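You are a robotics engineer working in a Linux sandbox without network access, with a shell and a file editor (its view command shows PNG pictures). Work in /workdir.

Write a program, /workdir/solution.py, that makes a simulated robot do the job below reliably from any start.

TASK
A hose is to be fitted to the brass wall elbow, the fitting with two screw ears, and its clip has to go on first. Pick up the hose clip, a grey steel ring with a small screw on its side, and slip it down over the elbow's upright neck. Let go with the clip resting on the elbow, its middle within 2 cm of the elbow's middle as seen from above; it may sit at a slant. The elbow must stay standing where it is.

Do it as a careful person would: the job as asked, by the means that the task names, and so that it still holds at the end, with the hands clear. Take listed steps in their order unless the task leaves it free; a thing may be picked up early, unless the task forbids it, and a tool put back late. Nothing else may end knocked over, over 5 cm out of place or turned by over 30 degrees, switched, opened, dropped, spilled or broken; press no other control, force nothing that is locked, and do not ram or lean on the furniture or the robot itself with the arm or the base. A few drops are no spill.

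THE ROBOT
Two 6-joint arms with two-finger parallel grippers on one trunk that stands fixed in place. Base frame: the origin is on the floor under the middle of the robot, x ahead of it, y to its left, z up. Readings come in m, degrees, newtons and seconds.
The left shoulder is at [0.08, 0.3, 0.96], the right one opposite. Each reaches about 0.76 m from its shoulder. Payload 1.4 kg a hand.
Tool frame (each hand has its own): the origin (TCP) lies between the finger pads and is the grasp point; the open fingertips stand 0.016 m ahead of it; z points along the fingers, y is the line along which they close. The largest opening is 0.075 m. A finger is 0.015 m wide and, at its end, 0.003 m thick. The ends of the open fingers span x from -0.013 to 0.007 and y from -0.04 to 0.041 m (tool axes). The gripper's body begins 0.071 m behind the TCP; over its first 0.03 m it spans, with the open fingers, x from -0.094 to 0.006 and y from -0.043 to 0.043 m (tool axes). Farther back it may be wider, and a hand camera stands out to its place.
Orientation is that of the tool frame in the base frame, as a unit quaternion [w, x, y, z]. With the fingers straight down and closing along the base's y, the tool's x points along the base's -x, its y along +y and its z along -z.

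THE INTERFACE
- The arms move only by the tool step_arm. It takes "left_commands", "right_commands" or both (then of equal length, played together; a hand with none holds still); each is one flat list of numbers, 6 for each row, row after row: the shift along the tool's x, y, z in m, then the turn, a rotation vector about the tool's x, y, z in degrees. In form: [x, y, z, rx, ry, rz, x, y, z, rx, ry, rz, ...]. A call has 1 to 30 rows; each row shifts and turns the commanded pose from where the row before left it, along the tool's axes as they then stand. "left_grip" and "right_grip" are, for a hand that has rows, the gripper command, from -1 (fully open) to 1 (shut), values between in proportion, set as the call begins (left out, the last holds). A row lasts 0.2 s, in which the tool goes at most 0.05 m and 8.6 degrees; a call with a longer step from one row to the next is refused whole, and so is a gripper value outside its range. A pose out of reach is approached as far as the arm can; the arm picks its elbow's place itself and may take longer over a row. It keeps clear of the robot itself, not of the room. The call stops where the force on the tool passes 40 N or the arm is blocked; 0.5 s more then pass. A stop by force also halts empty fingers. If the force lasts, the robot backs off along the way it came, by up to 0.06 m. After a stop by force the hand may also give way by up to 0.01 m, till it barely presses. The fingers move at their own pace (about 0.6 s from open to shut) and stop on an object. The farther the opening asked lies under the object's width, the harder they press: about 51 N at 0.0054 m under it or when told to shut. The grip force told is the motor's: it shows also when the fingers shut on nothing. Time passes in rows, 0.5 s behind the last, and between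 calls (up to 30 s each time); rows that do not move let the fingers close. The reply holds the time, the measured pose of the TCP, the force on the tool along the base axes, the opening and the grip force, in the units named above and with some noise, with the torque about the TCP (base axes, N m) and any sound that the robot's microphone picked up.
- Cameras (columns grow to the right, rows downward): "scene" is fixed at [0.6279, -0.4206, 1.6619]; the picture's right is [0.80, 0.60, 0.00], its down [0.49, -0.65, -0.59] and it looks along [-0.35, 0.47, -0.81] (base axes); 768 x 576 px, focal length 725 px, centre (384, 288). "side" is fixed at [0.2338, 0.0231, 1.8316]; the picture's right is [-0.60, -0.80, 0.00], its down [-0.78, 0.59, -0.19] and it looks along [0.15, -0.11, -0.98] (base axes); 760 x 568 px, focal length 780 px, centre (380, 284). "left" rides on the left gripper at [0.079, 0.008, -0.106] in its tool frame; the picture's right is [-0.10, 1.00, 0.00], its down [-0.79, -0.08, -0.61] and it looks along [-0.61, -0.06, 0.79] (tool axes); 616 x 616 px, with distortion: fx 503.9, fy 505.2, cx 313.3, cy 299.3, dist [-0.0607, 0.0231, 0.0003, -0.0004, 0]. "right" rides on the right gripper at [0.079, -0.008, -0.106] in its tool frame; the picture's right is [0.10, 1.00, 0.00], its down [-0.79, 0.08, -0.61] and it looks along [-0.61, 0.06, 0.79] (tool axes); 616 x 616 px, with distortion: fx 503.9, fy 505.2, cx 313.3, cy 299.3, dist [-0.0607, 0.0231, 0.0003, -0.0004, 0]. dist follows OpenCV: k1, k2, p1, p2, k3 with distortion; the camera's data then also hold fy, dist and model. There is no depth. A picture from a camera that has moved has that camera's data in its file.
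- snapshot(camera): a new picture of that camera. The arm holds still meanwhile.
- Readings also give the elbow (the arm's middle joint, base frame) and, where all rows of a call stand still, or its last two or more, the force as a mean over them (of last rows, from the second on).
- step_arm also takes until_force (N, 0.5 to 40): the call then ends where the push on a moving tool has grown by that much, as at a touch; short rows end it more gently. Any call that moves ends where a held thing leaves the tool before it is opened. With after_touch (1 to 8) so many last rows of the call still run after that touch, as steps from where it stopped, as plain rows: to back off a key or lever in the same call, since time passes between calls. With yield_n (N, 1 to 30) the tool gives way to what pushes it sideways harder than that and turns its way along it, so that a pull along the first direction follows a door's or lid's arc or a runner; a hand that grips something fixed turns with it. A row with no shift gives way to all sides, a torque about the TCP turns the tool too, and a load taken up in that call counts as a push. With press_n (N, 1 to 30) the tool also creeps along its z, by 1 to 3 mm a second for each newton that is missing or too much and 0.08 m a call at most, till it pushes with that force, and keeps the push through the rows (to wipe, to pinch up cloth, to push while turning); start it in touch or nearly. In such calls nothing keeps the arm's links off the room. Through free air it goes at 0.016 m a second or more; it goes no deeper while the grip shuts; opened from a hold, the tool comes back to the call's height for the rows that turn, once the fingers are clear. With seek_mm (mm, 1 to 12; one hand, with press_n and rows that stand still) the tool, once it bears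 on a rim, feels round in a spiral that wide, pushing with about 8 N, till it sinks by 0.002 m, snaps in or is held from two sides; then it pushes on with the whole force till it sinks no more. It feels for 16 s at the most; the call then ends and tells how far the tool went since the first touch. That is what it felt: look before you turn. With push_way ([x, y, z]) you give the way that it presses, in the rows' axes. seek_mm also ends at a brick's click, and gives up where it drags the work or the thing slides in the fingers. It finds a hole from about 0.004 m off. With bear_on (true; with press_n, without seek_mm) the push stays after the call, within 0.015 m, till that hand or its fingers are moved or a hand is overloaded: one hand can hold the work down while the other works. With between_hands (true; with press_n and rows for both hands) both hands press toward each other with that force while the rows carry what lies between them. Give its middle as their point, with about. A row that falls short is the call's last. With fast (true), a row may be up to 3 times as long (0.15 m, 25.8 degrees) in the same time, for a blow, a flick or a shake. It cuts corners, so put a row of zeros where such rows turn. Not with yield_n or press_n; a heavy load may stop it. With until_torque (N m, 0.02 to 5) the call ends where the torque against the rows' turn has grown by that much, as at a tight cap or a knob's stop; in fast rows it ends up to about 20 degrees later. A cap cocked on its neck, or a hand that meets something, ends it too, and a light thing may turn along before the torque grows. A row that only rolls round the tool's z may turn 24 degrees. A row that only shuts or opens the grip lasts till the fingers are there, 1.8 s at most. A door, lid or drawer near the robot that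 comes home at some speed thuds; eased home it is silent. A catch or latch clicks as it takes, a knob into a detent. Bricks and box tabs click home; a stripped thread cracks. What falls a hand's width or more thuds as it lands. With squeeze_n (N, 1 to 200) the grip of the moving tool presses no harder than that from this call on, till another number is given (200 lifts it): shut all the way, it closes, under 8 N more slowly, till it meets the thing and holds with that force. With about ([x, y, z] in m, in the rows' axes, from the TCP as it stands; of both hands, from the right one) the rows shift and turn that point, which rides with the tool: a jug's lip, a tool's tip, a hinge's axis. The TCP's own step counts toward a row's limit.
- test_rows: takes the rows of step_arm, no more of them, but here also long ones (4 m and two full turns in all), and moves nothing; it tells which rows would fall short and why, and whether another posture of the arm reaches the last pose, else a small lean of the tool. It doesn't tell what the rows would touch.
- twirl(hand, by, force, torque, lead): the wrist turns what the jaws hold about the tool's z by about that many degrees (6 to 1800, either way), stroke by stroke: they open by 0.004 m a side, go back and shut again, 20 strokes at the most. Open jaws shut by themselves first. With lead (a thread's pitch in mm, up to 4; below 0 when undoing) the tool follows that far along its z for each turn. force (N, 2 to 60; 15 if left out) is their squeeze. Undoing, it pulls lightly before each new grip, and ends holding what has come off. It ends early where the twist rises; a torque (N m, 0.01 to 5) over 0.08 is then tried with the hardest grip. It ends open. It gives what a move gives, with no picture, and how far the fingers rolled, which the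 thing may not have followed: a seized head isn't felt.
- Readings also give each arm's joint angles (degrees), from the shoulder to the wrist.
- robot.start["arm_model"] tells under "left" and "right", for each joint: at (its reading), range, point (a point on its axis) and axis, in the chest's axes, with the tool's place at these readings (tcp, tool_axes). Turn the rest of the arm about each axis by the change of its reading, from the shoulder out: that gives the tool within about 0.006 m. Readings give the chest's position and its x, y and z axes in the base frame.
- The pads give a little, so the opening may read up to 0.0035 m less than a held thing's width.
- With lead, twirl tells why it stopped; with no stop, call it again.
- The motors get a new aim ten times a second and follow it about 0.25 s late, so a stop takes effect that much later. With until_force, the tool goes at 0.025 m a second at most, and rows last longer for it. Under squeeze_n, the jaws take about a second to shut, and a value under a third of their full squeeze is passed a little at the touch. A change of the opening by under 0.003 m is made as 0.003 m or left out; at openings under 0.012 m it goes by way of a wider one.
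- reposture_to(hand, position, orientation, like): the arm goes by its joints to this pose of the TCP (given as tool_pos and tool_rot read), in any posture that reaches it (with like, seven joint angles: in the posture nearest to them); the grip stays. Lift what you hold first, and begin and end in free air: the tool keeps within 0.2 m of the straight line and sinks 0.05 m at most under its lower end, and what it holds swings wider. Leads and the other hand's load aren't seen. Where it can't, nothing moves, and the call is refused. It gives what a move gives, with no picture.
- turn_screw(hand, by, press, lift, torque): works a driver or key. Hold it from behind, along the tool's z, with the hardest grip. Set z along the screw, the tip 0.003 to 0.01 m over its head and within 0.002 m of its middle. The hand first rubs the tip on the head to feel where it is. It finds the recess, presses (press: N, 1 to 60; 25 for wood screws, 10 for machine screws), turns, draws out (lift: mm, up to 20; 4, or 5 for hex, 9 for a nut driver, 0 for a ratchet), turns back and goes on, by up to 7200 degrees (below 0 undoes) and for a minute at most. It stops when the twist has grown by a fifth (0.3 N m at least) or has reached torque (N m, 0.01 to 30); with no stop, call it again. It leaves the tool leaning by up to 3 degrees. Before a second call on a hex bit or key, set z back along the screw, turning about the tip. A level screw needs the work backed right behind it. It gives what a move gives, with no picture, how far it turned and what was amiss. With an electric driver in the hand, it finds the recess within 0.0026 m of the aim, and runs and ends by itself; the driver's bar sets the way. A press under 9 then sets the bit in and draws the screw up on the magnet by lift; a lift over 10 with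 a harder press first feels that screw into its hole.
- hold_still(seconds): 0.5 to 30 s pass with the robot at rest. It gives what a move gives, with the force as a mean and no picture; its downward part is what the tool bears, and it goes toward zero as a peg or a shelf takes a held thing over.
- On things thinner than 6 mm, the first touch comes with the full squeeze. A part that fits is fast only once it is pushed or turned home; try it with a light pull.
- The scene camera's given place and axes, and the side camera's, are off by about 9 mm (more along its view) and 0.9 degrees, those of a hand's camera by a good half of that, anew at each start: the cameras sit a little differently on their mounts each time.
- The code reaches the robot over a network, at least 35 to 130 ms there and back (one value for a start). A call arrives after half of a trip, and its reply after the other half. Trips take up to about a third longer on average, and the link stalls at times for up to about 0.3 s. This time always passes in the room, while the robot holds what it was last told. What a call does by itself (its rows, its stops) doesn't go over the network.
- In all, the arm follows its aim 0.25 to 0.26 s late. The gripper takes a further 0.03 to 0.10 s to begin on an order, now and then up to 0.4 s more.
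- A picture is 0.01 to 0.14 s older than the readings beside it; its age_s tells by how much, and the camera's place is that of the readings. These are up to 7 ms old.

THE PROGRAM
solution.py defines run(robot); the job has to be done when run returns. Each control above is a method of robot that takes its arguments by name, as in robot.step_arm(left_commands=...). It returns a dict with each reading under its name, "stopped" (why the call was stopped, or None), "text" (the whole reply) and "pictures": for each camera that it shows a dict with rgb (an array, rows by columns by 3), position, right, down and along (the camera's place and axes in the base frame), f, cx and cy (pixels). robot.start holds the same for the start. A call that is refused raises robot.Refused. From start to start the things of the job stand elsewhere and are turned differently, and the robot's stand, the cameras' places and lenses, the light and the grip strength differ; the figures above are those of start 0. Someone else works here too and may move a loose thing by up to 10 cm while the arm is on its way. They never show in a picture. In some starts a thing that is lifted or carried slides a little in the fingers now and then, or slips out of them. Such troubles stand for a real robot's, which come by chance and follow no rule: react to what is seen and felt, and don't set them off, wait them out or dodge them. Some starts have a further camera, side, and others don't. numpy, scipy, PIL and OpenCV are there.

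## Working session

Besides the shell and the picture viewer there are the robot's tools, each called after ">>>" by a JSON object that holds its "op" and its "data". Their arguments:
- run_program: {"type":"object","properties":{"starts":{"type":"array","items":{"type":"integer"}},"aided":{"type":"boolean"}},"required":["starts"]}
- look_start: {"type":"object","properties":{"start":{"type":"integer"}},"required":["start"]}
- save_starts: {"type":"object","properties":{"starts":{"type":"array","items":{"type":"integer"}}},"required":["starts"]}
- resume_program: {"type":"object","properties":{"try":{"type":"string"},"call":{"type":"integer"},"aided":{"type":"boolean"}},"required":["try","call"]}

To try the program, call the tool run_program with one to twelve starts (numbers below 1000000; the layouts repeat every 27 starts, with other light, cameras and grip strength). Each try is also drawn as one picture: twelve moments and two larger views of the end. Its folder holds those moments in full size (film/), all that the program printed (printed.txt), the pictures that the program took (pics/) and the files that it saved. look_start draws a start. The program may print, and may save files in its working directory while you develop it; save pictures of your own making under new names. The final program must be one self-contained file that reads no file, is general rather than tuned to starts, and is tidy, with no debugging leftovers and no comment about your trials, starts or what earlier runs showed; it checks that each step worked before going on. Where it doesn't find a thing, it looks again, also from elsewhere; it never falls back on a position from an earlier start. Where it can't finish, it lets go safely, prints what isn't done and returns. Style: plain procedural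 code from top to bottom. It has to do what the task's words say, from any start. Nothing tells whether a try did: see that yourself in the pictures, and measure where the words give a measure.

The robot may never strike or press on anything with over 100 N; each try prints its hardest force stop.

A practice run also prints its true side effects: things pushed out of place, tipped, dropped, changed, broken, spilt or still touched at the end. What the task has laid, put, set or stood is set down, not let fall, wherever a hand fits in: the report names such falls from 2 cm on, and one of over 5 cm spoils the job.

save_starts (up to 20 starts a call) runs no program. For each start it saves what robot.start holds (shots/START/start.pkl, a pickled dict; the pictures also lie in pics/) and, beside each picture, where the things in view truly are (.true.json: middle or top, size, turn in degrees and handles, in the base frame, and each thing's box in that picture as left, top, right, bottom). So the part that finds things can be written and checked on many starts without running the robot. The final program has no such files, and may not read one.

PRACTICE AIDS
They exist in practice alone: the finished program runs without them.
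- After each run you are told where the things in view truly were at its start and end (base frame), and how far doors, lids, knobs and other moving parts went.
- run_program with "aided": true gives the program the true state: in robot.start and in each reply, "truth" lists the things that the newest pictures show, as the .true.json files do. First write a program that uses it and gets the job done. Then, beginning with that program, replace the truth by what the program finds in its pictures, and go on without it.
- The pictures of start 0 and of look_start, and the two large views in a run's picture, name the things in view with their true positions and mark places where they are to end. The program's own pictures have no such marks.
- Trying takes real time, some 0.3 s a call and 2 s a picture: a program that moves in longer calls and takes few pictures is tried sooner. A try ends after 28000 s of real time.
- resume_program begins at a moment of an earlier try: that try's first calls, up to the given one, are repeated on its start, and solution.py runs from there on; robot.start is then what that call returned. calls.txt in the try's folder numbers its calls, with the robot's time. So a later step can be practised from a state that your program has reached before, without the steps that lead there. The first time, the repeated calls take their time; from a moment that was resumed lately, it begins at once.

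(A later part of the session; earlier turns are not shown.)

```bash
cd /workdir && cat build.sh && wc -l src/*.py && cat src/a_head.py src/c_arm.py
```

```text
#!/bin/bash
# sol.py = clean program; solution.py = dev (with spy) unless "final"
cd /workdir; cat src/*.py > sol.py
if [ "$1" = final ]; then cp sol.py solution.py; else sed 's/^def run(robot)/def _run(robot)/' sol.py > solution.py; cat devlog.py >> solution.py; fi
  134 src/a_head.py
  280 src/b_vision.py
  140 src/c_arm.py
  320 src/d_job.py
  874 total
"""Slips the hose clip over the upright neck of the brass wall elbow.

Both parts are found by fitting their outlines to the pictures. The hand camera guides the grasp and the
fitting step by step, since the arm's own readings are less exact than the play between ring and neck.
Lengths are in metres and angles in degrees, unless a rotation vector is meant.
"""
from itertools import product

import cv2
import numpy as np
from scipy.spatial.transform import Rotation

UP = np.array([0.0, 0.0, 1.0])
COUNTER = 0.90
WORK_AREA = np.array([[0.30, -0.52], [0.80, 0.52]])

# The clip's frame lies in the middle of its upper rim, with x toward the screw.
RING_OUTER, RING_INNER, BAND, RIM_HEIGHT = 0.021, 0.020, 0.0086, 0.0097
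# The elbow's frame lies in the middle of its top face, with x along the side outlet.
COLLAR, ELBOW_HEIGHT, OUTLET_HEIGHT = 0.01588, 0.0335, 0.021

# The lowest corner of the fingers, in the tool frame.
TIP = np.array([0.006, 0.0, 0.016])
FULL_OPENING, LOOSE_OPENING, SQUEEZE = 0.075, 0.064, 25
JOINTS = [0, 1, 3, 4, 5, 6]

# Heights over the counter: of the fingertips for a look and for the grasp, and of the carried ring's lower edge.
LOOK_HEIGHT, GRASP_HEIGHT, CARRY_HEIGHT = 0.11, 0.0015, 0.062
# How far the hand may lean outward: more lean gives more reach, but brings the camera down to the counter.
LEANS = range(22, 53, 3)
# A place on the counter that both arms reach with ease.
BETWEEN_ARMS = np.array([0.50, 0.0, COUNTER])
ATTEMPTS = 10
# Where the ring is aimed, ahead of the neck's middle and beside it, each time that it has met the neck's top.
AIMS = 0.0015 * np.array([[0, 0], [1, 0], [-1, 0], [2, 0], [-2, 0], [0, 1], [0, -1]])

# What a picture shows on the inner side of an edge.
EITHER, LIGHTER, DARKER, BRASS = 0, 1, -1, 2


# ---------------------------------------------------------------- geometry

def turn(vector):
    return Rotation.from_rotvec(vector).as_matrix()


def turn_between(start, end):
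    return Rotation.from_matrix(end @ start.T).as_rotvec()


def yawed(angle):
    return turn(np.radians(angle) * UP)


def levelling(normal):
    """The shortest rotation vector that sets a normal upright."""
    return np.cross(normal, UP) / np.sinc(np.arccos(np.clip(normal[2], -0.99, 1)) / np.pi)


def slant(thing):
    return np.degrees(np.linalg.norm(levelling(thing["axes"][:, 2])))


def level(angle):
    return np.array([np.cos(np.radians(angle)), np.sin(np.radians(angle)), 0.0])


def bearing(vector):
    return np.degrees(np.arctan2(vector[1], vector[0]))


def wrapped(angle):
    return (angle + 180) % 360 - 180


def apart(one, other):
    """Distance as seen from above."""
    return np.linalg.norm((one - other)[..., :2], axis=-1)


def at_height(point, height):
    return np.array([point[0], point[1], COUNTER + height])


def placed(thing, points):
    return thing["centre"] + points @ thing["axes"].T


def relative(thing, frame):
    return {"centre": (thing["centre"] - frame["centre"]) @ frame["axes"], "axes": frame["axes"].T @ thing["axes"]}


def carried(thing, frame):
    return {"centre": placed(frame, thing["centre"]), "axes": frame["axes"] @ thing["axes"]}


def circle(radius, z, x=0.0, y=0.0):
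    angle = np.radians(np.arange(0, 360, 7.5))
    return np.column_stack([x + radius * np.cos(angle), y + radius * np.sin(angle), np.full(len(angle), z)])


def box(xs, ys, zs):
    return np.array([[x, y, z] for x in xs for y in ys for z in zs])


# ---------------------------------------------------------------- shapes, as convex parts

RING = np.vstack([circle(RING_OUTER, 0), circle(RING_OUTER, -BAND)])
HOUSING = np.vstack([box((0.021, 0.028), (-0.0068, 0.0068), (-0.0002, -0.0092)),
                     box((0.0222, 0.0268), (-0.008, 0.008), (-0.0002, -0.0092)),
                     box((0.0222, 0.0268), (-0.0068, 0.0068), (0.001, -0.0104))])
HOUSING_TOP = box((0.0219, 0.0271), (-0.0074, 0.0074), (0.0008,))
SCREW_HEAD = np.vstack([circle(0.004, y, 0.0248, -0.0043)[::8, [0, 2, 1]] for y in (0.008, 0.0146)])
CLIP_PARTS = [np.roll(RING.reshape(2, -1, 3), k, 1)[:, :2].reshape(-1, 3) for k in range(len(RING) // 2)] + [HOUSING, SCREW_HEAD]
ELBOW_PARTS = [
    np.vstack([circle(COLLAR, 0), circle(0.0154, -0.0074)]),
    np.vstack([circle(0.01185, -0.003), circle(0.01185, -0.0191), circle(0.0107, -0.0304)]),
    np.vstack([circle(0.0103, x, -0.0225)[:, ::-1] for x in (0, 0.0249)]),
    np.vstack([circle(radius, z, 0, y) for z in (-0.0297, -0.0328)
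               for radius, y in ((0.0068, 0.0197), (0.0068, -0.0197), (0.0101, 0))]),
]
BORE = circle(0.01, -0.0003)
EAR_HOLES = [circle(0.0033, -0.0297, 0, y) for y in (0.0197, -0.0197)]
FINGER = np.vstack([box((0.006, -0.004), (0.0003, 0.0026), (0.016,)), box((0.007, -0.015), (0, 0.0072), (-0.009,))])
UNDERSIDE = np.array([0.0, 0.0, -RIM_HEIGHT])
# The parts of the half-open hand that come lowest, in the tool frame: fingers and camera.
LOW_PARTS = np.vstack([box((0.006, -0.004), (-0.035, 0.035), (0.016,)), box((0.007, -0.015), (-0.04, 0.04), (-0.009,)),
                       box((0.007,), (-0.046, 0.046), (-0.03, -0.05)), box((0.065, 0.093), (-0.02, 0, 0.02), (-0.096, -0.12))])


def finger(side, opening):
    return (FINGER + [0, opening / 2, 0]) * [1, side, 1]


# ---------------------------------------------------------------- the arms

def new_arm(robot, hand):
    """An arm's joint model and readings. `tilt`, `rise` and `shifts` hold the errors that its camera shows in them."""
    model = robot.start["arm_model"][hand]
    chest, axes = np.array(robot.start["chest position"]), np.array(robot.start["chest axes"]).T
    return {"hand": hand, "reading": robot.start, "parked": False, "tilt": np.eye(3), "rise": 0.0, "shifts": [],
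            "rest": np.array(model["at"])[JOINTS], "range": np.array(model["range"])[JOINTS],
            "pivots": chest + np.array(model["point"])[JOINTS] @ axes.T, "spindles": np.array(model["axis"])[JOINTS] @ axes.T,
            "tcp": chest + axes @ model["tcp"], "tool": Rotation.from_matrix(axes @ np.array(model["tool_axes"]).T).as_matrix()}


def opening_of(arm):
    return arm["reading"][arm["hand"] + "_grip_width"]


def hand_of(arm):
    """The tool frame as read, corrected in tilt and height."""
    w, x, y, z = arm["reading"][arm["hand"] + "_tool_rot"]
    return {"centre": arm["reading"][arm["hand"] + "_tool_pos"] + arm["rise"] * UP,
            "axes": arm["tilt"] @ Rotation.from_quat([x, y, z, w]).as_matrix()}


def tip_height(arm):
    return placed(hand_of(arm), TIP)[2] - COUNTER


def outward(arm, point):
    return bearing(point - arm["pivots"][0])


def hand_axes(heading, lean):
    """Fingers down and leaning toward a heading, closing across it, with the camera behind them."""
    cos, sin = np.cos(np.radians(lean)), np.sin(np.radians(lean))
    x, z = -cos * level(heading) - sin * UP, sin * level(heading) - cos * UP
    return np.column_stack([x, np.cross(z, x), z])


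def hand_over(point, heading, lean, height):
    """The fingertips at a height over a point, drawn back enough for the camera to keep that point in sight."""
    axes, back = hand_axes(heading, lean), max(0, height - 0.025) * np.tan(np.radians(lean + 15))
    return {"centre": at_height(point, height) - back * level(heading) - axes @ TIP, "axes": axes}


def forward(arm, joints):
    axes, shift, pivots, spindles = np.eye(3), np.zeros(3), [], []
    turns = turn(arm["spindles"] * np.radians(joints - arm["rest"])[:, None])
    for pivot, spindle, own in zip(arm["pivots"], arm["spindles"], turns):
        pivots.append(axes @ pivot + shift)
        spindles.append(axes @ spindle)
        shift, axes = shift + axes @ (pivot - own @ pivot), axes @ own
    tcp = axes @ arm["tcp"] + shift
    return tcp, axes @ arm["tool"], np.vstack([np.cross(spindles, tcp - pivots).T, np.transpose(spindles)])


def reaches(arm, hand, bend=30):
    """Whether the arm gets to a pose with its joints clear of their stops and its middle joint still bent that much."""
    low, high = arm["range"].T + [[4], [-4]]
    low[2] = bend
    joints, weight = arm["rest"], np.repeat([1, 0.2], 3)
    for _ in range(20):
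        tcp, axes, jacobian = forward(arm, joints)
        error = weight * np.r_[hand["centre"] - arm["rise"] * UP - tcp, turn_between(arm["tilt"] @ axes, hand["axes"])]
        if np.linalg.norm(error) < 2e-4:
            return True
        jacobian = weight[:, None] * jacobian
        step = np.degrees(np.linalg.solve(jacobian.T @ jacobian + 1e-5 * np.eye(6), jacobian.T @ error))
        joints = np.clip(joints + step * min(1, 20 / np.abs(step).max()), low, high)
    return False


def move(robot, arm, goal, point=TIP, pace=0.025):
    """Commands the step from the measured pose to the goal, so repeated calls work off sag and friction.

    A slight turn is left out; `point` (tool frame) then still goes where the goal has it. False if the call was stopped.
    """
    hand = hand_of(arm)
    spin = hand["axes"].T @ turn_between(hand["axes"], goal["axes"])
    if np.degrees(np.linalg.norm(spin)) < 1.5:
        spin = np.zeros(3)
    shift = placed(goal, point) - hand["axes"] @ turn(spin) @ point - hand["centre"]
    count = int(min(29, max(np.linalg.norm(shift) / pace, np.degrees(np.linalg.norm(spin)) / 5))) + 1
    axes = arm["tilt"].T @ hand["axes"]
    rows = [np.r_[shift @ axes @ turn(spin * k / count), np.degrees(spin)] / count for k in range(count)]
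    arm["reading"] = robot.step_arm(**{arm["hand"] + "_commands": np.ravel(rows).tolist()})
    arm["parked"] = False
    return not arm["reading"]["stopped"]


def set_opening(robot, arm, opening):
    arm["reading"] = robot.step_arm(**{arm["hand"] + "_commands": [0.0] * 18, arm["hand"] + "_grip": 1 - 2 * opening / FULL_OPENING},
                                    squeeze_n=SQUEEZE)


def rise_to(robot, arm, height, inward=0.5):
    """Lifts the fingertips to a height, drawing them in as they rise since the reach is shorter up there."""
    for _ in range(3):
        hand, missing = hand_of(arm), height - tip_height(arm)
        if missing > 0.005:
            shift = missing * (UP - inward * level(outward(arm, hand["centre"])))
            move(robot, arm, dict(hand, centre=hand["centre"] + shift), pace=0.012)


def park(robot, arm):
    """Takes the hand out of the other arm's way and out of the cameras' sight of the counter."""
    if not arm["parked"]:
        rise_to(robot, arm, 0.07, inward=0.3)
        heading = 12 * np.sign(arm["pivots"][0][1])
        move(robot, arm, {"centre": at_height(arm["pivots"][0] + 0.22 * level(heading), 0.11), "axes": hand_axes(heading, 15)}, pace=0.035)
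        arm["parked"] = True


def make_room(robot, arms, arm):
    for other in arms:
        if other is not arm:
            park(robot, other)


def look(robot, arm):
    """A view from the hand camera, in the frame of hand_of."""
    view = view_of(robot.snapshot(camera=arm["hand"])["pictures"][arm["hand"]])
    hand = hand_of(arm)
    eye = hand["centre"] + arm["tilt"] @ (view["eye"] + arm["rise"] * UP - hand["centre"])
    view.update(eye=eye, axes=view["axes"] @ arm["tilt"].T, doubt=(0.015, 0.1))
    shift = camera_shift(view, hand) if opening_of(arm) > FULL_OPENING - 0.001 else None
    if shift is not None:
        arm["shifts"].append(shift)
    if arm["shifts"]:
        view["eye"] = eye + hand["axes"] @ np.median(arm["shifts"], axis=0)
    return view


def align(arm, thing, height):
    """Corrects the arm's readings so that a thing seen on the counter stands level and at its height; returns it so."""
    in_hand = relative(thing, hand_of(arm))
    arm["tilt"] = turn(levelling(turn(levelling(thing["axes"][:, 2])) @ arm["tilt"][:, 2])).T
    arm["rise"] += COUNTER + height - carried(in_hand, hand_of(arm))["centre"][2]
    return dict(thing, **carried(in_hand, hand_of(arm)))
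```

```bash
cd /workdir && cat src/b_vision.py
```

```text
# ---------------------------------------------------------------- pictures

def view_of(picture):
    """A picture's camera, with its brightness and its brass colour after a white balance."""
    rgb = picture["rgb"].astype(np.float32)
    lighter = rgb[rgb.mean(2) >= np.percentile(rgb.mean(2), 55)]
    rgb = cv2.GaussianBlur(rgb * (128 / np.maximum(np.median(lighter, axis=0), 1)), (0, 0), 0.6)
    axes = Rotation.from_matrix([picture["right"], picture["down"], picture["along"]]).as_matrix()
    return {"eye": np.array(picture["position"]), "axes": axes, "centre": np.array([picture["cx"], picture["cy"]]) - 0.5,
            "focal": np.array([picture["f"], picture.get("fy", picture["f"])]), "dist": np.array(picture.get("dist", [0.0] * 5)),
            "grey": rgb.mean(2), "brass": rgb @ np.float32([-0.6, 2.0, -1.4]), "warm": (rgb[..., 0] - rgb[..., 2]) / (rgb.mean(2) + 10),
            "cover": np.full(rgb.shape[:2], 9, np.float32), "doubt": (0.002, 0.01)}


def project(view, points):
    seen = (points - view["eye"]) @ view["axes"].T
    depth = np.maximum(seen[..., 2], 1e-3)
    x, y = np.clip(seen[..., 0] / depth, -2, 2), np.clip(seen[..., 1] / depth, -2, 2)
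    k1, k2, p1, p2, k3 = view["dist"]
    rr = x * x + y * y
    radial = 1 + rr * (k1 + rr * (k2 + rr * k3))
    bent = [x * radial + 2 * p1 * x * y + p2 * (rr + 2 * x * x), y * radial + 2 * p2 * x * y + p1 * (rr + 2 * y * y)]
    return np.stack(bent, -1) * view["focal"] + view["centre"]


def ray(view, pixel):
    flat = cv2.undistortPoints(np.reshape((pixel - view["centre"]) / view["focal"], (1, 1, 2)), np.eye(3), view["dist"])
    return np.append(flat, 1) @ view["axes"]


def sample(image, pixels):
    return cv2.remap(image, pixels.astype(np.float32), None, cv2.INTER_CUBIC, borderMode=cv2.BORDER_REPLICATE)


def visible(view, points):
    pixels = project(view, points)
    inside = ((pixels > 2) & (pixels < np.array(view["grey"].shape[::-1]) - 3)).all(-1)
    index = np.where(inside[..., None], pixels, 0).astype(int)
    return inside & (np.linalg.norm(points - view["eye"], axis=-1) < view["cover"][index[..., 1], index[..., 0]])


def paint(image, view, points, value):
    return cv2.fillConvexPoly(image, cv2.convexHull(np.int32(project(view, points) * 16)), float(value), shift=4)


def behind(view, thing, parts):
    """The same view, in which a thing's parts hide what lies farther from the camera than they do."""
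    cover = view["cover"].copy()
    depths = [np.linalg.norm(placed(thing, part).mean(0) - view["eye"]) for part in parts]
    for k in np.argsort(depths)[::-1]:
        paint(cover, view, placed(thing, parts[k]), depths[k])
    return dict(view, cover=cv2.erode(cover, np.ones((7, 7))))


# ---------------------------------------------------------------- fitting outlines

def outline(see, points):
    return points[cv2.convexHull(see(points).astype(np.float32), clockwise=True, returnPoints=False)[:, 0]]


def inward_of(sides):
    return sides[:, ::-1] * [1, -1] / (np.linalg.norm(sides, axis=1)[:, None] + 1e-9)


def within(see, loop, edges, margin):
    """Which edge points lie more than `margin` pixels inside a convex loop."""
    corners = see(loop)
    inward = inward_of(np.roll(corners, -1, 0) - corners)
    return (see(edges[:, :3]) @ inward.T - (corners * inward).sum(1)).min(1) > margin


def trace(see, loop, kind):
    """Evenly spaced rows along a loop: the point, its inward direction in the picture, and the kind of edge."""
    loop = np.vstack([loop, loop[:1]])
    run = np.r_[0, np.cumsum(np.linalg.norm(np.diff(loop, axis=0), axis=1))]
    at = np.arange(0.0006, run[-1], 0.0012)
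    sides = np.diff(see(loop), axis=0)[np.searchsorted(run, at) - 1]
    return np.column_stack([np.interp(at, run, column) for column in loop.T] + [inward_of(sides), np.full(len(at), kind)])


def clear_of(see, edges, loops):
    for loop in loops:
        edges = edges[~within(see, loop, edges, -1)]
    return edges


def ring_edges(see):
    mouth = circle(RING_INNER, 0)
    wall, floor = trace(see, outline(see, RING), EITHER), trace(see, circle(RING_INNER, -BAND), EITHER)
    return np.vstack([trace(see, circle(RING_OUTER, 0), LIGHTER), trace(see, mouth, DARKER),
                      wall[wall[:, 2] < -0.001], floor[within(see, mouth, floor, 1)]])


def screw_edges(see):
    ring, housing, head = (outline(see, part) for part in (RING, HOUSING, SCREW_HEAD))
    return np.vstack([trace(see, outline(see, HOUSING_TOP), LIGHTER), clear_of(see, trace(see, housing, LIGHTER), [ring, head]),
                      clear_of(see, trace(see, head, LIGHTER), [ring, housing])])


def clip_edges(see):
    return np.vstack([clear_of(see, ring_edges(see), [outline(see, HOUSING), outline(see, SCREW_HEAD)]), screw_edges(see)])


def elbow_edges(see):
    loops = [outline(see, part) for part in ELBOW_PARTS]
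    face = trace(see, circle(COLLAR, 0), LIGHTER)
    return np.vstack([trace(see, BORE, DARKER), face[within(see, loops[0], face, 2)]]
                     + [clear_of(see, trace(see, hole, DARKER), loops[:-1]) for hole in EAR_HOLES]
                     + [clear_of(see, trace(see, loop, BRASS), loops[:k] + loops[k + 1:]) for k, loop in enumerate(loops)])


def edge_candidates(view, pixels, edges, reach):
    """Offsets across each expected edge at which the picture has an edge of that kind, and their strength (0 to 1)."""
    steps = np.arange(-reach - 0.5, reach + 0.51, 0.5)
    inward, kind = edges[:, None, 3:5], edges[:, 5:6]
    line, along = pixels[:, None] + steps[:, None] * inward, inward[..., ::-1] * [1, -1]
    profile = sum(np.where(kind == BRASS, sample(view["brass"], line + k * along), sample(view["grey"], line + k * along))
                  for k in (-1, 0, 1)) / 3
    slope = profile[:, 2:] - profile[:, :-2]
    slope = np.where(kind == EITHER, np.abs(slope), np.maximum(slope * np.sign(kind), 0))
    before, here, after = slope[:, :-2], slope[:, 1:-1], slope[:, 2:]
    peak = (here > before) & (here >= after)
    offsets = steps[2:-2] + peak * 0.25 * (after - before) / np.maximum(2 * here - before - after, 1e-6)
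    return offsets, peak * here ** 2 / (here ** 2 + 36)


def fit(view, shape, guess, reach=0.001, doubt=None):
    """Moves a guessed pose till the shape's edges lie on the picture's; the score tells how many of them do.

    `reach` is about how far off the guess may look, `doubt` how far its height and its tilt (radians) may be off.
    """
    height, tilt = doubt or view["doubt"]
    prior = 1 / np.array([0.02, 0.02, height, tilt, tilt, 0.3]) ** 2
    centre, axes = guess["centre"], guess["axes"]
    widest = max(1.4, reach * view["focal"][0] / np.linalg.norm(centre - view["eye"]))
    for width in [*np.geomspace(widest, 0.7, int(3 * np.log(widest / 0.7)) + 2), 0.7]:
        edges = shape(lambda points: project(view, centre + points @ axes.T))
        spokes = edges[:, :3] @ axes.T
        pixels, shown = project(view, centre + spokes), visible(view, centre + spokes)
        if shown.mean() < 0.3:
            return dict(guess, score=0.0)
        edges, spokes, pixels = edges[shown], spokes[shown], pixels[shown]
        offsets, strength = edge_candidates(view, pixels, edges, np.ceil(2.5 * width))
        motions = list(np.eye(3)) + [np.cross(axis, spokes) for axis in np.eye(3)]
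        jacobian = np.column_stack([((project(view, centre + spokes + 1e-5 * motion) - pixels) * edges[:, 3:5]).sum(1) / 1e-5
                                    for motion in motions])
        drift = np.r_[centre - guess["centre"], turn_between(guess["axes"], axes)]
        change = np.zeros(6)
        for _ in range(5):
            votes = strength * np.exp(-0.5 * ((offsets - (jacobian @ change)[:, None]) / width) ** 2)
            weight = votes.sum(1) / (votes.sum(1) + 0.3) / width ** 2
            target = (votes * offsets).sum(1) / (votes.sum(1) + 1e-9)
            change = np.linalg.solve(jacobian.T * weight @ jacobian + np.diag(prior), jacobian.T @ (weight * target) - prior * drift)
        centre, axes = centre + change[:3], turn(change[3:]) @ axes
    return {"centre": centre, "axes": axes, "score": votes.max(1).mean() * min(1, shown.mean() / 0.6)}


def best_of(fits, least):
    """The best fit if it is good enough, else None."""
    return max((found for found in fits if found["score"] >= least), key=lambda found: found["score"], default=None)


# ---------------------------------------------------------------- finding the parts

def ring_places(view, count):
    """Places with edges all round a circle of about the clip's size, in a top view of the counter."""
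    xs, ys = (np.arange(low, high, 0.001) for low, high in WORK_AREA.T)
    grid = np.stack(np.broadcast_arrays(xs, ys[:, None], COUNTER + RIM_HEIGHT), -1)
    pixels = project(view, grid)
    top = sample(cv2.GaussianBlur(view["grey"], (0, 0), 0.7), pixels)
    slope = cv2.Sobel(top, -1, 1, 0) + 1j * cv2.Sobel(top, -1, 0, 1)
    coloured = sample(cv2.blur(view["warm"], (5, 5)), pixels) > 0.3
    usable = visible(view, grid) & ~coloured & (apart(grid, view["eye"]) < 3 * (view["eye"][2] - COUNTER))
    lines = usable * slope ** 2 / (np.abs(slope) ** 2 + 30 ** 2)
    spokes = np.arange(-29, 30) + 1j * np.arange(-29, 30)[:, None]
    spread = 1.5 * view["doubt"][0] / (view["eye"][2] - COUNTER)
    places = []
    for scale in 1 + np.array([0, -0.09, 0.09, -0.18, 0.18]):
        if abs(scale - 1) <= spread + 0.03:
            ring = np.exp(-0.5 * ((np.abs(spokes) - 1000 * RING_OUTER * scale + 0.5) / 1.6) ** 2 + 2j * np.angle(spokes)) / scale
            response = cv2.filter2D(lines.real, -1, ring.real) + cv2.filter2D(lines.imag, -1, ring.imag)
            peaks = usable & (response > 0) & (response == cv2.dilate(response, np.ones((7, 7))))
            places += list(view["eye"] + (grid[peaks][np.argsort(-response[peaks])[:count]] - view["eye"]) / scale)
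    return places


def with_screw(view, ring):
    """Turns a ring's frame about its axis till the screw fits too."""
    def support(axes):
        edges = screw_edges(lambda points: project(view, ring["centre"] + points @ axes.T))
        points = ring["centre"] + edges[:, :3] @ axes.T
        offsets, strength = edge_candidates(view, project(view, points), edges, 4)
        return (visible(view, points) * (strength ** 2 * np.exp(-0.5 * (offsets / 1.8) ** 2)).max(1)).sum() / (len(edges) + 10)
    turns = [ring["axes"] @ yawed(angle) for angle in range(0, 360, 3)]
    return fit(view, clip_edges, dict(ring, axes=max(turns, key=support)), 0)


def is_grey(view, ring):
    """Whether the near half of a ring's wall has no colour; the far half may mirror the brass."""
    wall = placed(ring, circle(RING_OUTER, -BAND / 2))
    near = wall[np.argsort(np.linalg.norm(wall - view["eye"], axis=1))[:len(wall) // 2]]
    return np.median(sample(view["warm"], project(view, near)[None])) < 0.15


def spot_clip(view):
    rings = [fit(view, ring_edges, {"centre": place, "axes": np.eye(3)}, 0.002) for place in ring_places(view, 6)]
    ring = best_of([ring for ring in rings if is_grey(view, ring)], 0.3)
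    return ring and best_of([with_screw(view, ring)], 0.4)


def brass_places(view, count):
    """Places on the counter with a patch of brass colour of about the elbow's size, the most strongly coloured first."""
    patches = []
    for share in (0.1, 0.22):
        brass = (cv2.blur(view["brass"] - share * view["grey"], (3, 3)) > 7) & (view["warm"] > 1.4 * share)
        total, labels, stats, middles = cv2.connectedComponentsWithStats(np.uint8(brass))
        for label, height in product(range(1, total), (0.5 * ELBOW_HEIGHT, 0.85 * ELBOW_HEIGHT)):
            way, area = ray(view, middles[label]), stats[label, cv2.CC_STAT_AREA]
            depth = (COUNTER + height - view["eye"][2]) / min(way[2], -1e-3)
            place = at_height(view["eye"] + depth * way, ELBOW_HEIGHT)
            size = area * (depth / view["focal"][0]) ** 2
            if area > 100 and 0.0003 < size < 0.003 and (WORK_AREA[0] < place[:2]).all() and (place[:2] < WORK_AREA[1]).all():
                patches.append((view["brass"][labels == label].mean(), place))
    return [place for _, place in sorted(patches, key=lambda patch: -patch[0])[:count]]


def spot_elbow(view):
    return best_of([fit(view, elbow_edges, {"centre": place, "axes": yawed(angle)}, 0.004)
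                    for place in brass_places(view, 6) for angle in range(0, 360, 20)], 0.42)


def follow_clip(view, clip):
    """The clip on the counter, near where it last was or anywhere else in the picture."""
    return best_of([fit(view, clip_edges, clip, reach) for reach in (0.001, 0.003)], 0.5) or spot_clip(view)


def follow_held(view, clip):
    """The clip in the fingers: where it last was, unless a pose that has slid or tipped from there fits clearly better."""
    stayed = fit(view, clip_edges, clip, 0.001, (0.002, 0.1))
    guesses = [clip]
    if stayed["score"] < 0.3:
        across, ahead = view["axes"][0], np.cross(view["axes"][0], UP)
        guesses = [{"centre": clip["centre"] + shift, "axes": turn(np.radians(angle) * across) @ clip["axes"]}
                   for shift in 0.006 * np.array([0 * UP, UP, -UP, ahead, -ahead]) for angle in (0, -15, 15, -30, 30)]
    slid = best_of([fit(view, clip_edges, guess, 0.003, (0.005, 0.3)) for guess in guesses], max(0.3, 1.2 * stayed["score"]))
    return slid or best_of([stayed], 0.22)


def clip_on_neck(view, elbow):
    """The clip if it lies round the elbow's neck, level or at a slant, else None."""
    view = dict(behind(view, elbow, ELBOW_PARTS[:3]), doubt=(0.004, 0.2))
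    guesses = [{"centre": at_height(elbow["centre"], height) + shift * level(angle + 90), "axes": turn(tilt * level(angle))}
               for height, tilt in ((0.03, 0.15), (0.026, 0.35), (0.023, 0.55)) for angle in range(0, 360, 30) for shift in (-0.004, 0.002)]
    rings = sorted((fit(view, ring_edges, guess, 0.002) for guess in guesses), key=lambda ring: -ring["score"])
    rings = [ring for ring in rings if is_grey(view, ring)]
    clips = [with_screw(view, ring) for ring in rings[:5]]
    return best_of([clip for clip in clips if apart(placed(clip, UNDERSIDE / 2), elbow["centre"]) < 0.011
                    and placed(clip, UNDERSIDE / 2)[2] < elbow["centre"][2] - 0.003], 0.3)


def camera_shift(view, hand):
    """How far the hand camera truly sits from its given place (tool axes), told by the open fingertips."""
    light = np.clip(view["grey"], 45, 95)
    rows, sums = [], []
    for side in (-1, 1):
        tip = placed(hand, TIP + [0, side * (FULL_OPENING / 2 + 0.0015), 0])
        pixel = project(view, tip)
        x, y = np.int32(pixel)
        pattern = paint(np.ones_like(light), view, placed(hand, finger(side, FULL_OPENING)), 0)[y - 12:y + 36, x - 24:x + 24]
        match = cv2.matchTemplate(light[y - 72:y + 96, x - 84:x + 84], pattern, cv2.TM_CCOEFF_NORMED)
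        _, quality, _, where = cv2.minMaxLoc(match)
        if quality < 0.75:
            return None
        way = ray(view, pixel + where - 60)
        across = np.eye(3) - np.outer(way, way) / (way @ way)
        rows.append(across)
        sums.append(across @ (tip - view["eye"]))
    return hand["axes"].T @ np.linalg.lstsq(np.vstack(rows), np.concatenate(sums), rcond=None)[0]
```

```bash
cd /workdir && cat src/d_job.py
```

```text
# ---------------------------------------------------------------- searching

def look_at(robot, arms, point, height=LOOK_HEIGHT):
    """Brings the nearest hand's camera over a point of the counter. Returns the arm and its view, or None twice."""
    for arm in sorted(arms, key=lambda arm: apart(arm["pivots"][0], point) + 0.08 * arm["parked"]):
        for lean in LEANS:
            goal = hand_over(point, outward(arm, point), lean, height)
            if reaches(arm, goal):
                make_room(robot, arms, arm)
                rise_to(robot, arm, CARRY_HEIGHT)
                move(robot, arm, goal)
                return arm, look(robot, arm)
    return None, None


def fixed_views(robot):
    for camera in ("side", "scene"):
        if camera in robot.start["pictures"]:
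            yield view_of(robot.snapshot(camera=camera)["pictures"][camera])


def views_of_counter(robot, arms):
    """Views from ever more places: the fixed cameras, the same with the arms out of the way, then the hands."""
    yield from fixed_views(robot)
    for arm in arms:
        park(robot, arm)
    yield from fixed_views(robot)
    for x, y in ((0.6, -0.08), (0.58, -0.3), (0.45, -0.3), (0.45, -0.08), (0.45, 0.12), (0.45, 0.32), (0.58, 0.32), (0.6, 0.12)):
        arm, view = look_at(robot, arms, np.array([x, y, COUNTER]), 0.18)
        if arm:
            yield view


def search(robot, arms, spot, height):
    """Finds a thing on the counter and confirms it from close by. None if it shows nowhere."""
    for view in views_of_counter(robot, arms):
        hint = spot(view)
        arm, view = look_at(robot, arms, hint["centre"]) if hint else (None, None)
        thing = arm and spot(view)
        if thing:
            return align(arm, thing, height)
    return None


# ---------------------------------------------------------------- picking the clip up

def grasp_pose(clip, grasp, height):
    """The hand on its way to a grasp across the ring; `turn` is its heading, counted from the screw's."""
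    heading = bearing(clip["axes"][:, 0]) + grasp["turn"]
    middle = placed(clip, np.array([0.0035 * (abs(grasp["turn"]) == 90), 0, 0]))
    return hand_over(middle - 0.0015 * level(heading), heading, grasp["lean"], height)


def clearance(hand, elbow):
    points = placed(hand, LOW_PARTS)
    return np.maximum(apart(points, elbow["centre"]) - 0.027, points[:, 2] - elbow["centre"][2]).min()


def plan_grasp(arms, clip, elbow):
    """The most upright grasp within reach that misses the elbow, best by an arm that can also fit the clip.

    The screw lies ahead of the fingers, behind them or flat against one, since at other angles it would twist the ring out.
    """
    options = []
    for arm in arms:
        for lean in LEANS:
            fitting = hand_over(elbow["centre"], outward(arm, elbow["centre"]), lean, 0)
            fits_too = reaches(arm, dict(fitting, centre=fitting["centre"] + 0.048 * UP))
            for angle in (*range(-28, 43, 5), *range(162, 213, 5), -90, 90):
                grasp = {"arm": arm, "lean": lean, "turn": angle}
                aside = abs(wrapped(bearing(clip["axes"][:, 0]) + angle - outward(arm, clip["centre"])))
                room = min(clearance(grasp_pose(clip, grasp, height), elbow) for height in (0, 0.025, 0.04)) if aside < 75 else 0
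                if room > 0.002:
                    options.append((lean + 0.25 * aside + 6 * (abs(angle) == 90) + 1500 * max(0, 0.02 - room)
                                    + 8 * arm["parked"] + 40 * (not fits_too), grasp))
    for _, grasp in sorted(options, key=lambda option: option[0]):
        if reaches(grasp["arm"], grasp_pose(clip, grasp, 0.025)):
            return grasp
    return None


def next_height(height, floor):
    return max(floor, min(floor + 0.55 * (height - floor), height - 0.003))


def come_down_on_clip(robot, clip, grasp):
    """Lowers the open fingers round the clip, looking after each step. Returns whether they got there, and the clip as last seen."""
    arm, height = grasp["arm"], 0.08
    for _ in range(20):
        if not move(robot, arm, grasp_pose(clip, grasp, height), pace=0.025 if height > 0.05 else 0.006):
            return False, clip
        seen = follow_clip(look(robot, arm), clip)
        if not seen:
            return False, None
        moved = apart(seen["centre"], clip["centre"]) > 0.025 or seen["axes"][:, 0] @ clip["axes"][:, 0] < 0.95
        clip = align(arm, seen, RIM_HEIGHT)
        if moved or not reaches(arm, grasp_pose(clip, grasp, 0.01), bend=22):
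            return False, clip
        off = apart(placed(hand_of(arm), TIP), placed(grasp_pose(clip, grasp, tip_height(arm)), TIP))
        print(f"  fingertips {1000 * tip_height(arm):.1f} mm over the counter, {1000 * off:.1f} mm off the way")
        if tip_height(arm) < GRASP_HEIGHT + 0.0017 and off < 0.003:
            return True, clip
        if tip_height(arm) < 0.05 and opening_of(arm) > LOOSE_OPENING + 0.004:
            set_opening(robot, arm, LOOSE_OPENING)
        height = next_height(tip_height(arm), GRASP_HEIGHT if off < 0.004 else min(0.018, tip_height(arm)))
    return False, clip


def holds(arm):
    return 0.032 < opening_of(arm) < 0.054


def held_clip(arm, view, held):
    """The clip's pose in the tool frame, brought up to date if the picture shows it."""
    clip = follow_held(view, carried(held, hand_of(arm)))
    return relative(clip, hand_of(arm)) if clip else held


def let_go(robot, arm):
    if opening_of(arm) < LOOSE_OPENING - 0.004:
        set_opening(robot, arm, LOOSE_OPENING)
    rise_to(robot, arm, CARRY_HEIGHT)
    set_opening(robot, arm, FULL_OPENING)


def pick_up(robot, arms, clip, elbow):
    """Grasps and lifts the clip. Returns the arm and the clip's pose in its hand, or None and the clip as last seen."""
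    grasp = plan_grasp(arms, clip, elbow)
    if not grasp:
        print("No hand can get round the clip where it lies.")
        return None, None
    arm = grasp["arm"]
    print(f"Reaching for the clip at {np.round(clip['centre'][:2], 3)} with the {arm['hand']} hand.", grasp["lean"], grasp["turn"])
    make_room(robot, arms, arm)
    rise_to(robot, arm, CARRY_HEIGHT)
    arrived, clip = come_down_on_clip(robot, clip, grasp)
    if not arrived:
        print("The way down to the clip was broken off." if clip else "The clip is no longer where it was.")
        let_go(robot, arm)
        return None, clip
    held = relative(clip, hand_of(arm))
    set_opening(robot, arm, 0)
    arm["reading"] = robot.hold_still(seconds=0.8)
    if holds(arm):
        held = held_clip(arm, look(robot, arm), held)
        rise_to(robot, arm, CARRY_HEIGHT)
    if not holds(arm):
        print("The clip is not in the fingers.")
        let_go(robot, arm)
        return None, None
    return arm, held_clip(arm, look(robot, arm), held)


# ---------------------------------------------------------------- fitting the clip

def carry_pose(arm, held, point, height):
    """The hand with the ring's lower edge at a height over a point: level, or tipped slightly if the reach needs that."""
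    heading = outward(arm, point)
    lean = np.degrees(np.arctan2(-held["axes"][0, 2], -held["axes"][2, 2]))
    axes = hand_axes(heading, lean)
    axes = turn(levelling(axes @ held["axes"][:, 2])) @ axes
    place = at_height(point, height) - 0.5 * max(0, height - 0.048) * level(heading)
    for tipped in (0, 3, 6, 9, 12):
        tipped_axes = turn(np.radians(tipped) * level(heading - 90)) @ axes
        hand = {"centre": place - tipped_axes @ placed(held, UNDERSIDE), "axes": tipped_axes}
        if 5 < lean + tipped < 62 and reaches(arm, hand, bend=24):
            return hand
    return None


def put_down(robot, arm, held, elbow):
    """Sets the clip down clear of the elbow, if possible where both arms reach it."""
    here = placed(hand_of(arm), held["centre"])
    spots = [BETWEEN_ARMS + [0, y, 0] for y in (0, 0.06, -0.06, 0.12, -0.12)]
    spots += [here + way * level(outward(arm, here) + angle) for way in (0, 0.1) for angle in (90, -90, 180)]
    rise_to(robot, arm, CARRY_HEIGHT)
    for spot in spots:
        poses = [carry_pose(arm, held, spot, height) for height in (CARRY_HEIGHT, 0.03, 0.015, 0.007, 0.002, 0.002)]
        if all(poses) and apart(spot, elbow["centre"]) > 0.09 and clearance(poses[-1], elbow) > 0.015:
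            for pose in poses:
                move(robot, arm, pose, placed(held, UNDERSIDE), pace=0.015)
            break
    let_go(robot, arm)


def hover_over_neck(robot, arm, held, elbow):
    """Carries the ring to above the neck and levels it there.

    Returns whether it got there with the elbow in sight, the clip's pose in the hand and the elbow as last seen.
    """
    height = CARRY_HEIGHT
    for _ in range(6):
        goal = carry_pose(arm, held, elbow["centre"], height)
        if not goal or not move(robot, arm, goal, placed(held, UNDERSIDE), pace=0.02) or not holds(arm):
            break
        view = look(robot, arm)
        held = held_clip(arm, view, held)
        seen = spot_elbow(behind(view, carried(held, hand_of(arm)), CLIP_PARTS))
        if not seen:
            height += 0.012
            continue
        elbow = align(arm, seen, ELBOW_HEIGHT)
        goal = carry_pose(arm, held, elbow["centre"], 0.052)
        if goal and apart(goal["centre"], hand_of(arm)["centre"]) < 0.015 and np.linalg.norm(turn_between(goal["axes"], hand_of(arm)["axes"])) < 0.04:
            return True, held, elbow
        height = 0.056
    return False, held, elbow


def see_both(robot, arm, held, elbow):
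    """Brings the clip's pose in the hand and the elbow's up to date from one picture."""
    view = look(robot, arm)
    held = held_clip(arm, behind(view, elbow, ELBOW_PARTS[:2]), held)
    view = behind(view, carried(held, hand_of(arm)), CLIP_PARTS)
    seen = best_of([fit(view, elbow_edges, elbow, reach, (0.005, 0.02)) for reach in (0.001, 0.003)], 0.25)
    return held, seen and align(arm, seen, ELBOW_HEIGHT)


def shift_by(robot, arm, shift):
    hand = hand_of(arm)
    return move(robot, arm, dict(hand, centre=hand["centre"] + shift), pace=0.004)


def lower_over_neck(robot, arm, held, elbow):
    """Steers the ring over the neck and down onto the outlet, looking after each step.

    Returns whether it got there, the clip's pose in the hand and the elbow as last seen.
    """
    ahead, first_slant = level(outward(arm, elbow["centre"])), slant(carried(held, hand_of(arm)))
    misses, pushed = 0, 0.0
    for _ in range(80):
        clip = carried(held, hand_of(arm))
        aim = elbow["centre"] + AIMS[misses] @ [ahead, np.cross(UP, ahead)]
        error = aim - placed(clip, UNDERSIDE)
        gap, off = -error[2], np.linalg.norm(error[:2])
        print(f"  gap {1000 * gap:.1f} off {1000 * error @ ahead:.1f} {1000 * error @ np.cross(UP, ahead):.1f} slant {slant(clip):.1f} pushed {1000 * pushed:.1f} score {elbow.get('score')}")
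        if gap < -0.003:
            if gap < OUTLET_HEIGHT - ELBOW_HEIGHT + 0.001 or (gap < -0.008 and pushed > 0.004):
                return True, held, elbow
            if pushed > 0.02:
                break
            sink = min(0.005, gap + ELBOW_HEIGHT - OUTLET_HEIGHT + 0.001)
        elif pushed > 0.008 and gap < 0.002:
            misses, sink = misses + 1, -pushed - 0.012
            error, pushed = 0 * error, 0.0
            if misses == len(AIMS):
                break
        elif slant(clip) > first_slant + 8:
            break
        elif gap > 0.006:
            sink = max(0.003, 0.5 * (gap - 0.003))
        elif off < 0.001 or gap < -0.001:
            sink = 0.004
        else:
            sink = 0.5 * (gap - 0.003)
        if not shift_by(robot, arm, error * [1, 1, 0] - sink * UP) or not holds(arm):
            break
        held, seen = see_both(robot, arm, held, elbow)
        if not seen:
            break
        elbow = seen
        sunk = gap - (placed(carried(held, hand_of(arm)), UNDERSIDE) - elbow["centre"])[2]
        pushed = max(0, pushed + sink - sunk) if gap - sunk < 0.0015 and sunk < 0.002 else 0.0
    return False, held, elbow


def is_fitted(robot, arms, elbow):
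    """Looks from two heights whether the clip lies round the neck of the standing elbow."""
    for height in (0.07, LOOK_HEIGHT):
        arm, view = look_at(robot, arms, elbow["centre"], height)
        seen = arm and (best_of([fit(view, elbow_edges, elbow, 0.004)], 0.42) or spot_elbow(view))
        clip = seen and clip_on_neck(view, seen)
        if clip:
            print(f"The clip rests round the neck, {1000 * apart(placed(clip, UNDERSIDE / 2), seen['centre']):.0f} mm off its middle.", clip["score"], slant(clip))
            return True
    return False


def fit_clip(robot, arms):
    """Does the job, starting over after each setback. Returns None when it is done, else what is left undone."""
    elbow = clip = None
    for _ in range(ATTEMPTS):
        elbow = elbow or search(robot, arms, spot_elbow, ELBOW_HEIGHT)
        if not elbow:
            return "the elbow was not found, so the clip is not on it"
        clip = clip or search(robot, arms, spot_clip, RIM_HEIGHT)
        if not clip:
            return None if is_fitted(robot, arms, elbow) else "the clip was not found, and is not seen on the elbow"
        arm, clip = pick_up(robot, arms, clip, elbow)
        if not arm:
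            continue
        held, clip, lowered = clip, None, False
        for _ in range(3):
            hovering, held, elbow = hover_over_neck(robot, arm, held, elbow)
            if hovering:
                lowered, held, elbow = lower_over_neck(robot, arm, held, elbow)
            if lowered or not hovering or not holds(arm):
                break
            rise_to(robot, arm, 0.05, inward=0)
        if holds(arm) and not lowered:
            print("The clip cannot be fitted from this grasp; setting it down.")
            put_down(robot, arm, held, elbow)
            elbow = None
            continue
        if not holds(arm):
            print("The clip has left the fingers.")
        let_go(robot, arm)
        if is_fitted(robot, arms, elbow):
            return None
    return "the clip could not be put on the elbow"


def run(robot):
    arms = [new_arm(robot, hand) for hand in ("left", "right")]
    for arm in arms:
        park(robot, arm)
    undone = fit_clip(robot, arms)
    for arm in arms:
        park(robot, arm)
    print(f"Not done: {undone}." if undone else "Done.")
```

```bash
cd /workdir && ./build.sh && cat devlog.py && cat show.py && cat replay.py && cat dv.py
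```

```text
def run(robot):
    import pickle, traceback
    log = [("start", {}, robot.start)]
    class Spy:
        start = robot.start
        Refused = robot.Refused
        def __getattr__(self, name):
            def call(**kw):
                r = getattr(robot, name)(**kw)
                log.append((name, kw, r))
                return r
            return call
    global DEVLOG
    DEVLOG = log
    import builtins
    lines = []
    globals()["print"] = lambda *a: lines.append(f"[{len(log) - 1}] " + " ".join(map(str, a)))
    try:
        _run(Spy())
    finally:
        open("trace.txt", "w").write("\n".join(lines) + "\n")
        builtins.print(" | ".join(l[:60] for l in lines if "]   " not in l)[-500:])
        pickle.dump(log, open("log.pkl", "wb"))
import sys
from dv import *
d=sys.argv[1];L=pickle.load(open(d+'/log.pkl','rb'))
a,b=(int(sys.argv[2]),int(sys.argv[3])) if len(sys.argv)>2 else (0,len(L))
np.set_printoptions(precision=1,suppress=True,linewidth=200)
for i,(n,kw,r) in enumerate(L):
    if not a<=i<b: continue
    if n=='snapshot':
        T={t['name']:t for t in r.get('truth') or []}
        c=T.get('hose clip');e=T.get('round brass wall elbow')
        print(i,'snap',kw['camera'],c and (np.array(c['centre'])*1e3,c['yaw'],c['tilt']),e and (np.array(e['centre'])*1e3,e['yaw'],e['tilt']))
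    elif n!='start':
        h='left' if 'left_commands' in kw else 'right'
        cmd=np.reshape(kw.get(h+'_commands',[0]*6),(-1,6))
        print(i,n[:4],h,len(cmd),cmd.sum(0)*[1e3,1e3,1e3,1,1,1],kw.get(h+'_grip',''),'t',r['clock'],np.array(r[h+'_tool_pos'])*1e3,'F',np.array(r[h+'_wrist_force']),r[h+'_grip_width'],r[h+'_finger_force'],r['stopped'] or '')
import sys,io,contextlib,importlib.util
from dv import *
class Stop(Exception): pass
def load(path):
    spec=importlib.util.spec_from_file_location('m',path);m=importlib.util.module_from_spec(spec);spec.loader.exec_module(m);return m
def replay(d,hooks=(),path=None,upto=None):
    """replays a log through the program that made it; returns records of (call index, func name, args, result)"""
    import os
    m=load(path or (d+'/solution.py' if os.path.exists(d+'/solution.py') else 'solution.py'))
    L=pickle.load(open(d+'/log.pkl','rb'));pos=[0];rec=[]
    class R:
        start=L[0][2]
        class Refused(Exception): pass
        def __getattr__(s,name):
            def call(**kw):
                pos[0]+=1
                if pos[0]>=len(L) or L[pos[0]][0]!=name or (upto and pos[0]>upto): raise Stop()
                return L[pos[0]][2]
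            return call
    for h in hooks:
        def w(*a,_h=h,_f=getattr(m,h),**k):
            r=_f(*a,**k);rec.append((pos[0],_h,a,r));return r
        setattr(m,h,w)
    try:
        with contextlib.redirect_stdout(io.StringIO()): m._run(R())
    except Stop: pass
    return L,rec
from sol import *
from data import *
from mont import mont
def truth(things):
    T={t['name']:t for t in things or []};out={}
    if 'hose clip' in T:
        c=T['hose clip'];out['clip']=np.array(c['centre'])+0.0035*level(c['yaw']+90)+[0,0,.0043];out['screw']=c['yaw']-90;out['tilt']=c['tilt']
    if 'round brass wall elbow' in T:
        e=T['round brass wall elbow'];out['elbow']=np.array(e['centre'])+0.0046*level(e['yaw']+90);out['elbow'][2]=.9335;out['outlet']=e['yaw']-90
    return out
def crop(pic,view,things,r=110,k=3,txt='',c=None,flip=True):
    im=pic['rgb'][:,:,::-1].copy()
    if c is None: c=np.round(project(view,things[0][1]['centre']-[0,0,.008]))
    c=np.clip(c,0,np.array(im.shape[1::-1])-1)
    im=cv2.resize(cv2.getRectSubPix(im,(2*r+1,2*r+1),tuple(map(float,c))),None,fx=k,fy=k,interpolation=cv2.INTER_CUBIC)
    for (sh,t),col in zip(things,[(0,255,0),(255,0,255),(0,200,255),(255,255,0)]):
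        if 'centre' not in t: continue
        see=lambda p:project(view,placed(t,p))
        for p in see(sh(see)[:,:3]):
            q=((p-c+r+.5)*k-.5)*16;cv2.circle(im,(int(q[0]),int(q[1])),9,col,-1,cv2.LINE_AA,4)
    if flip: im=im[::-1,::-1].copy()
    cv2.putText(im,txt,(5,18),0,.5,(0,255,255),1,cv2.LINE_AA)
    return im
```

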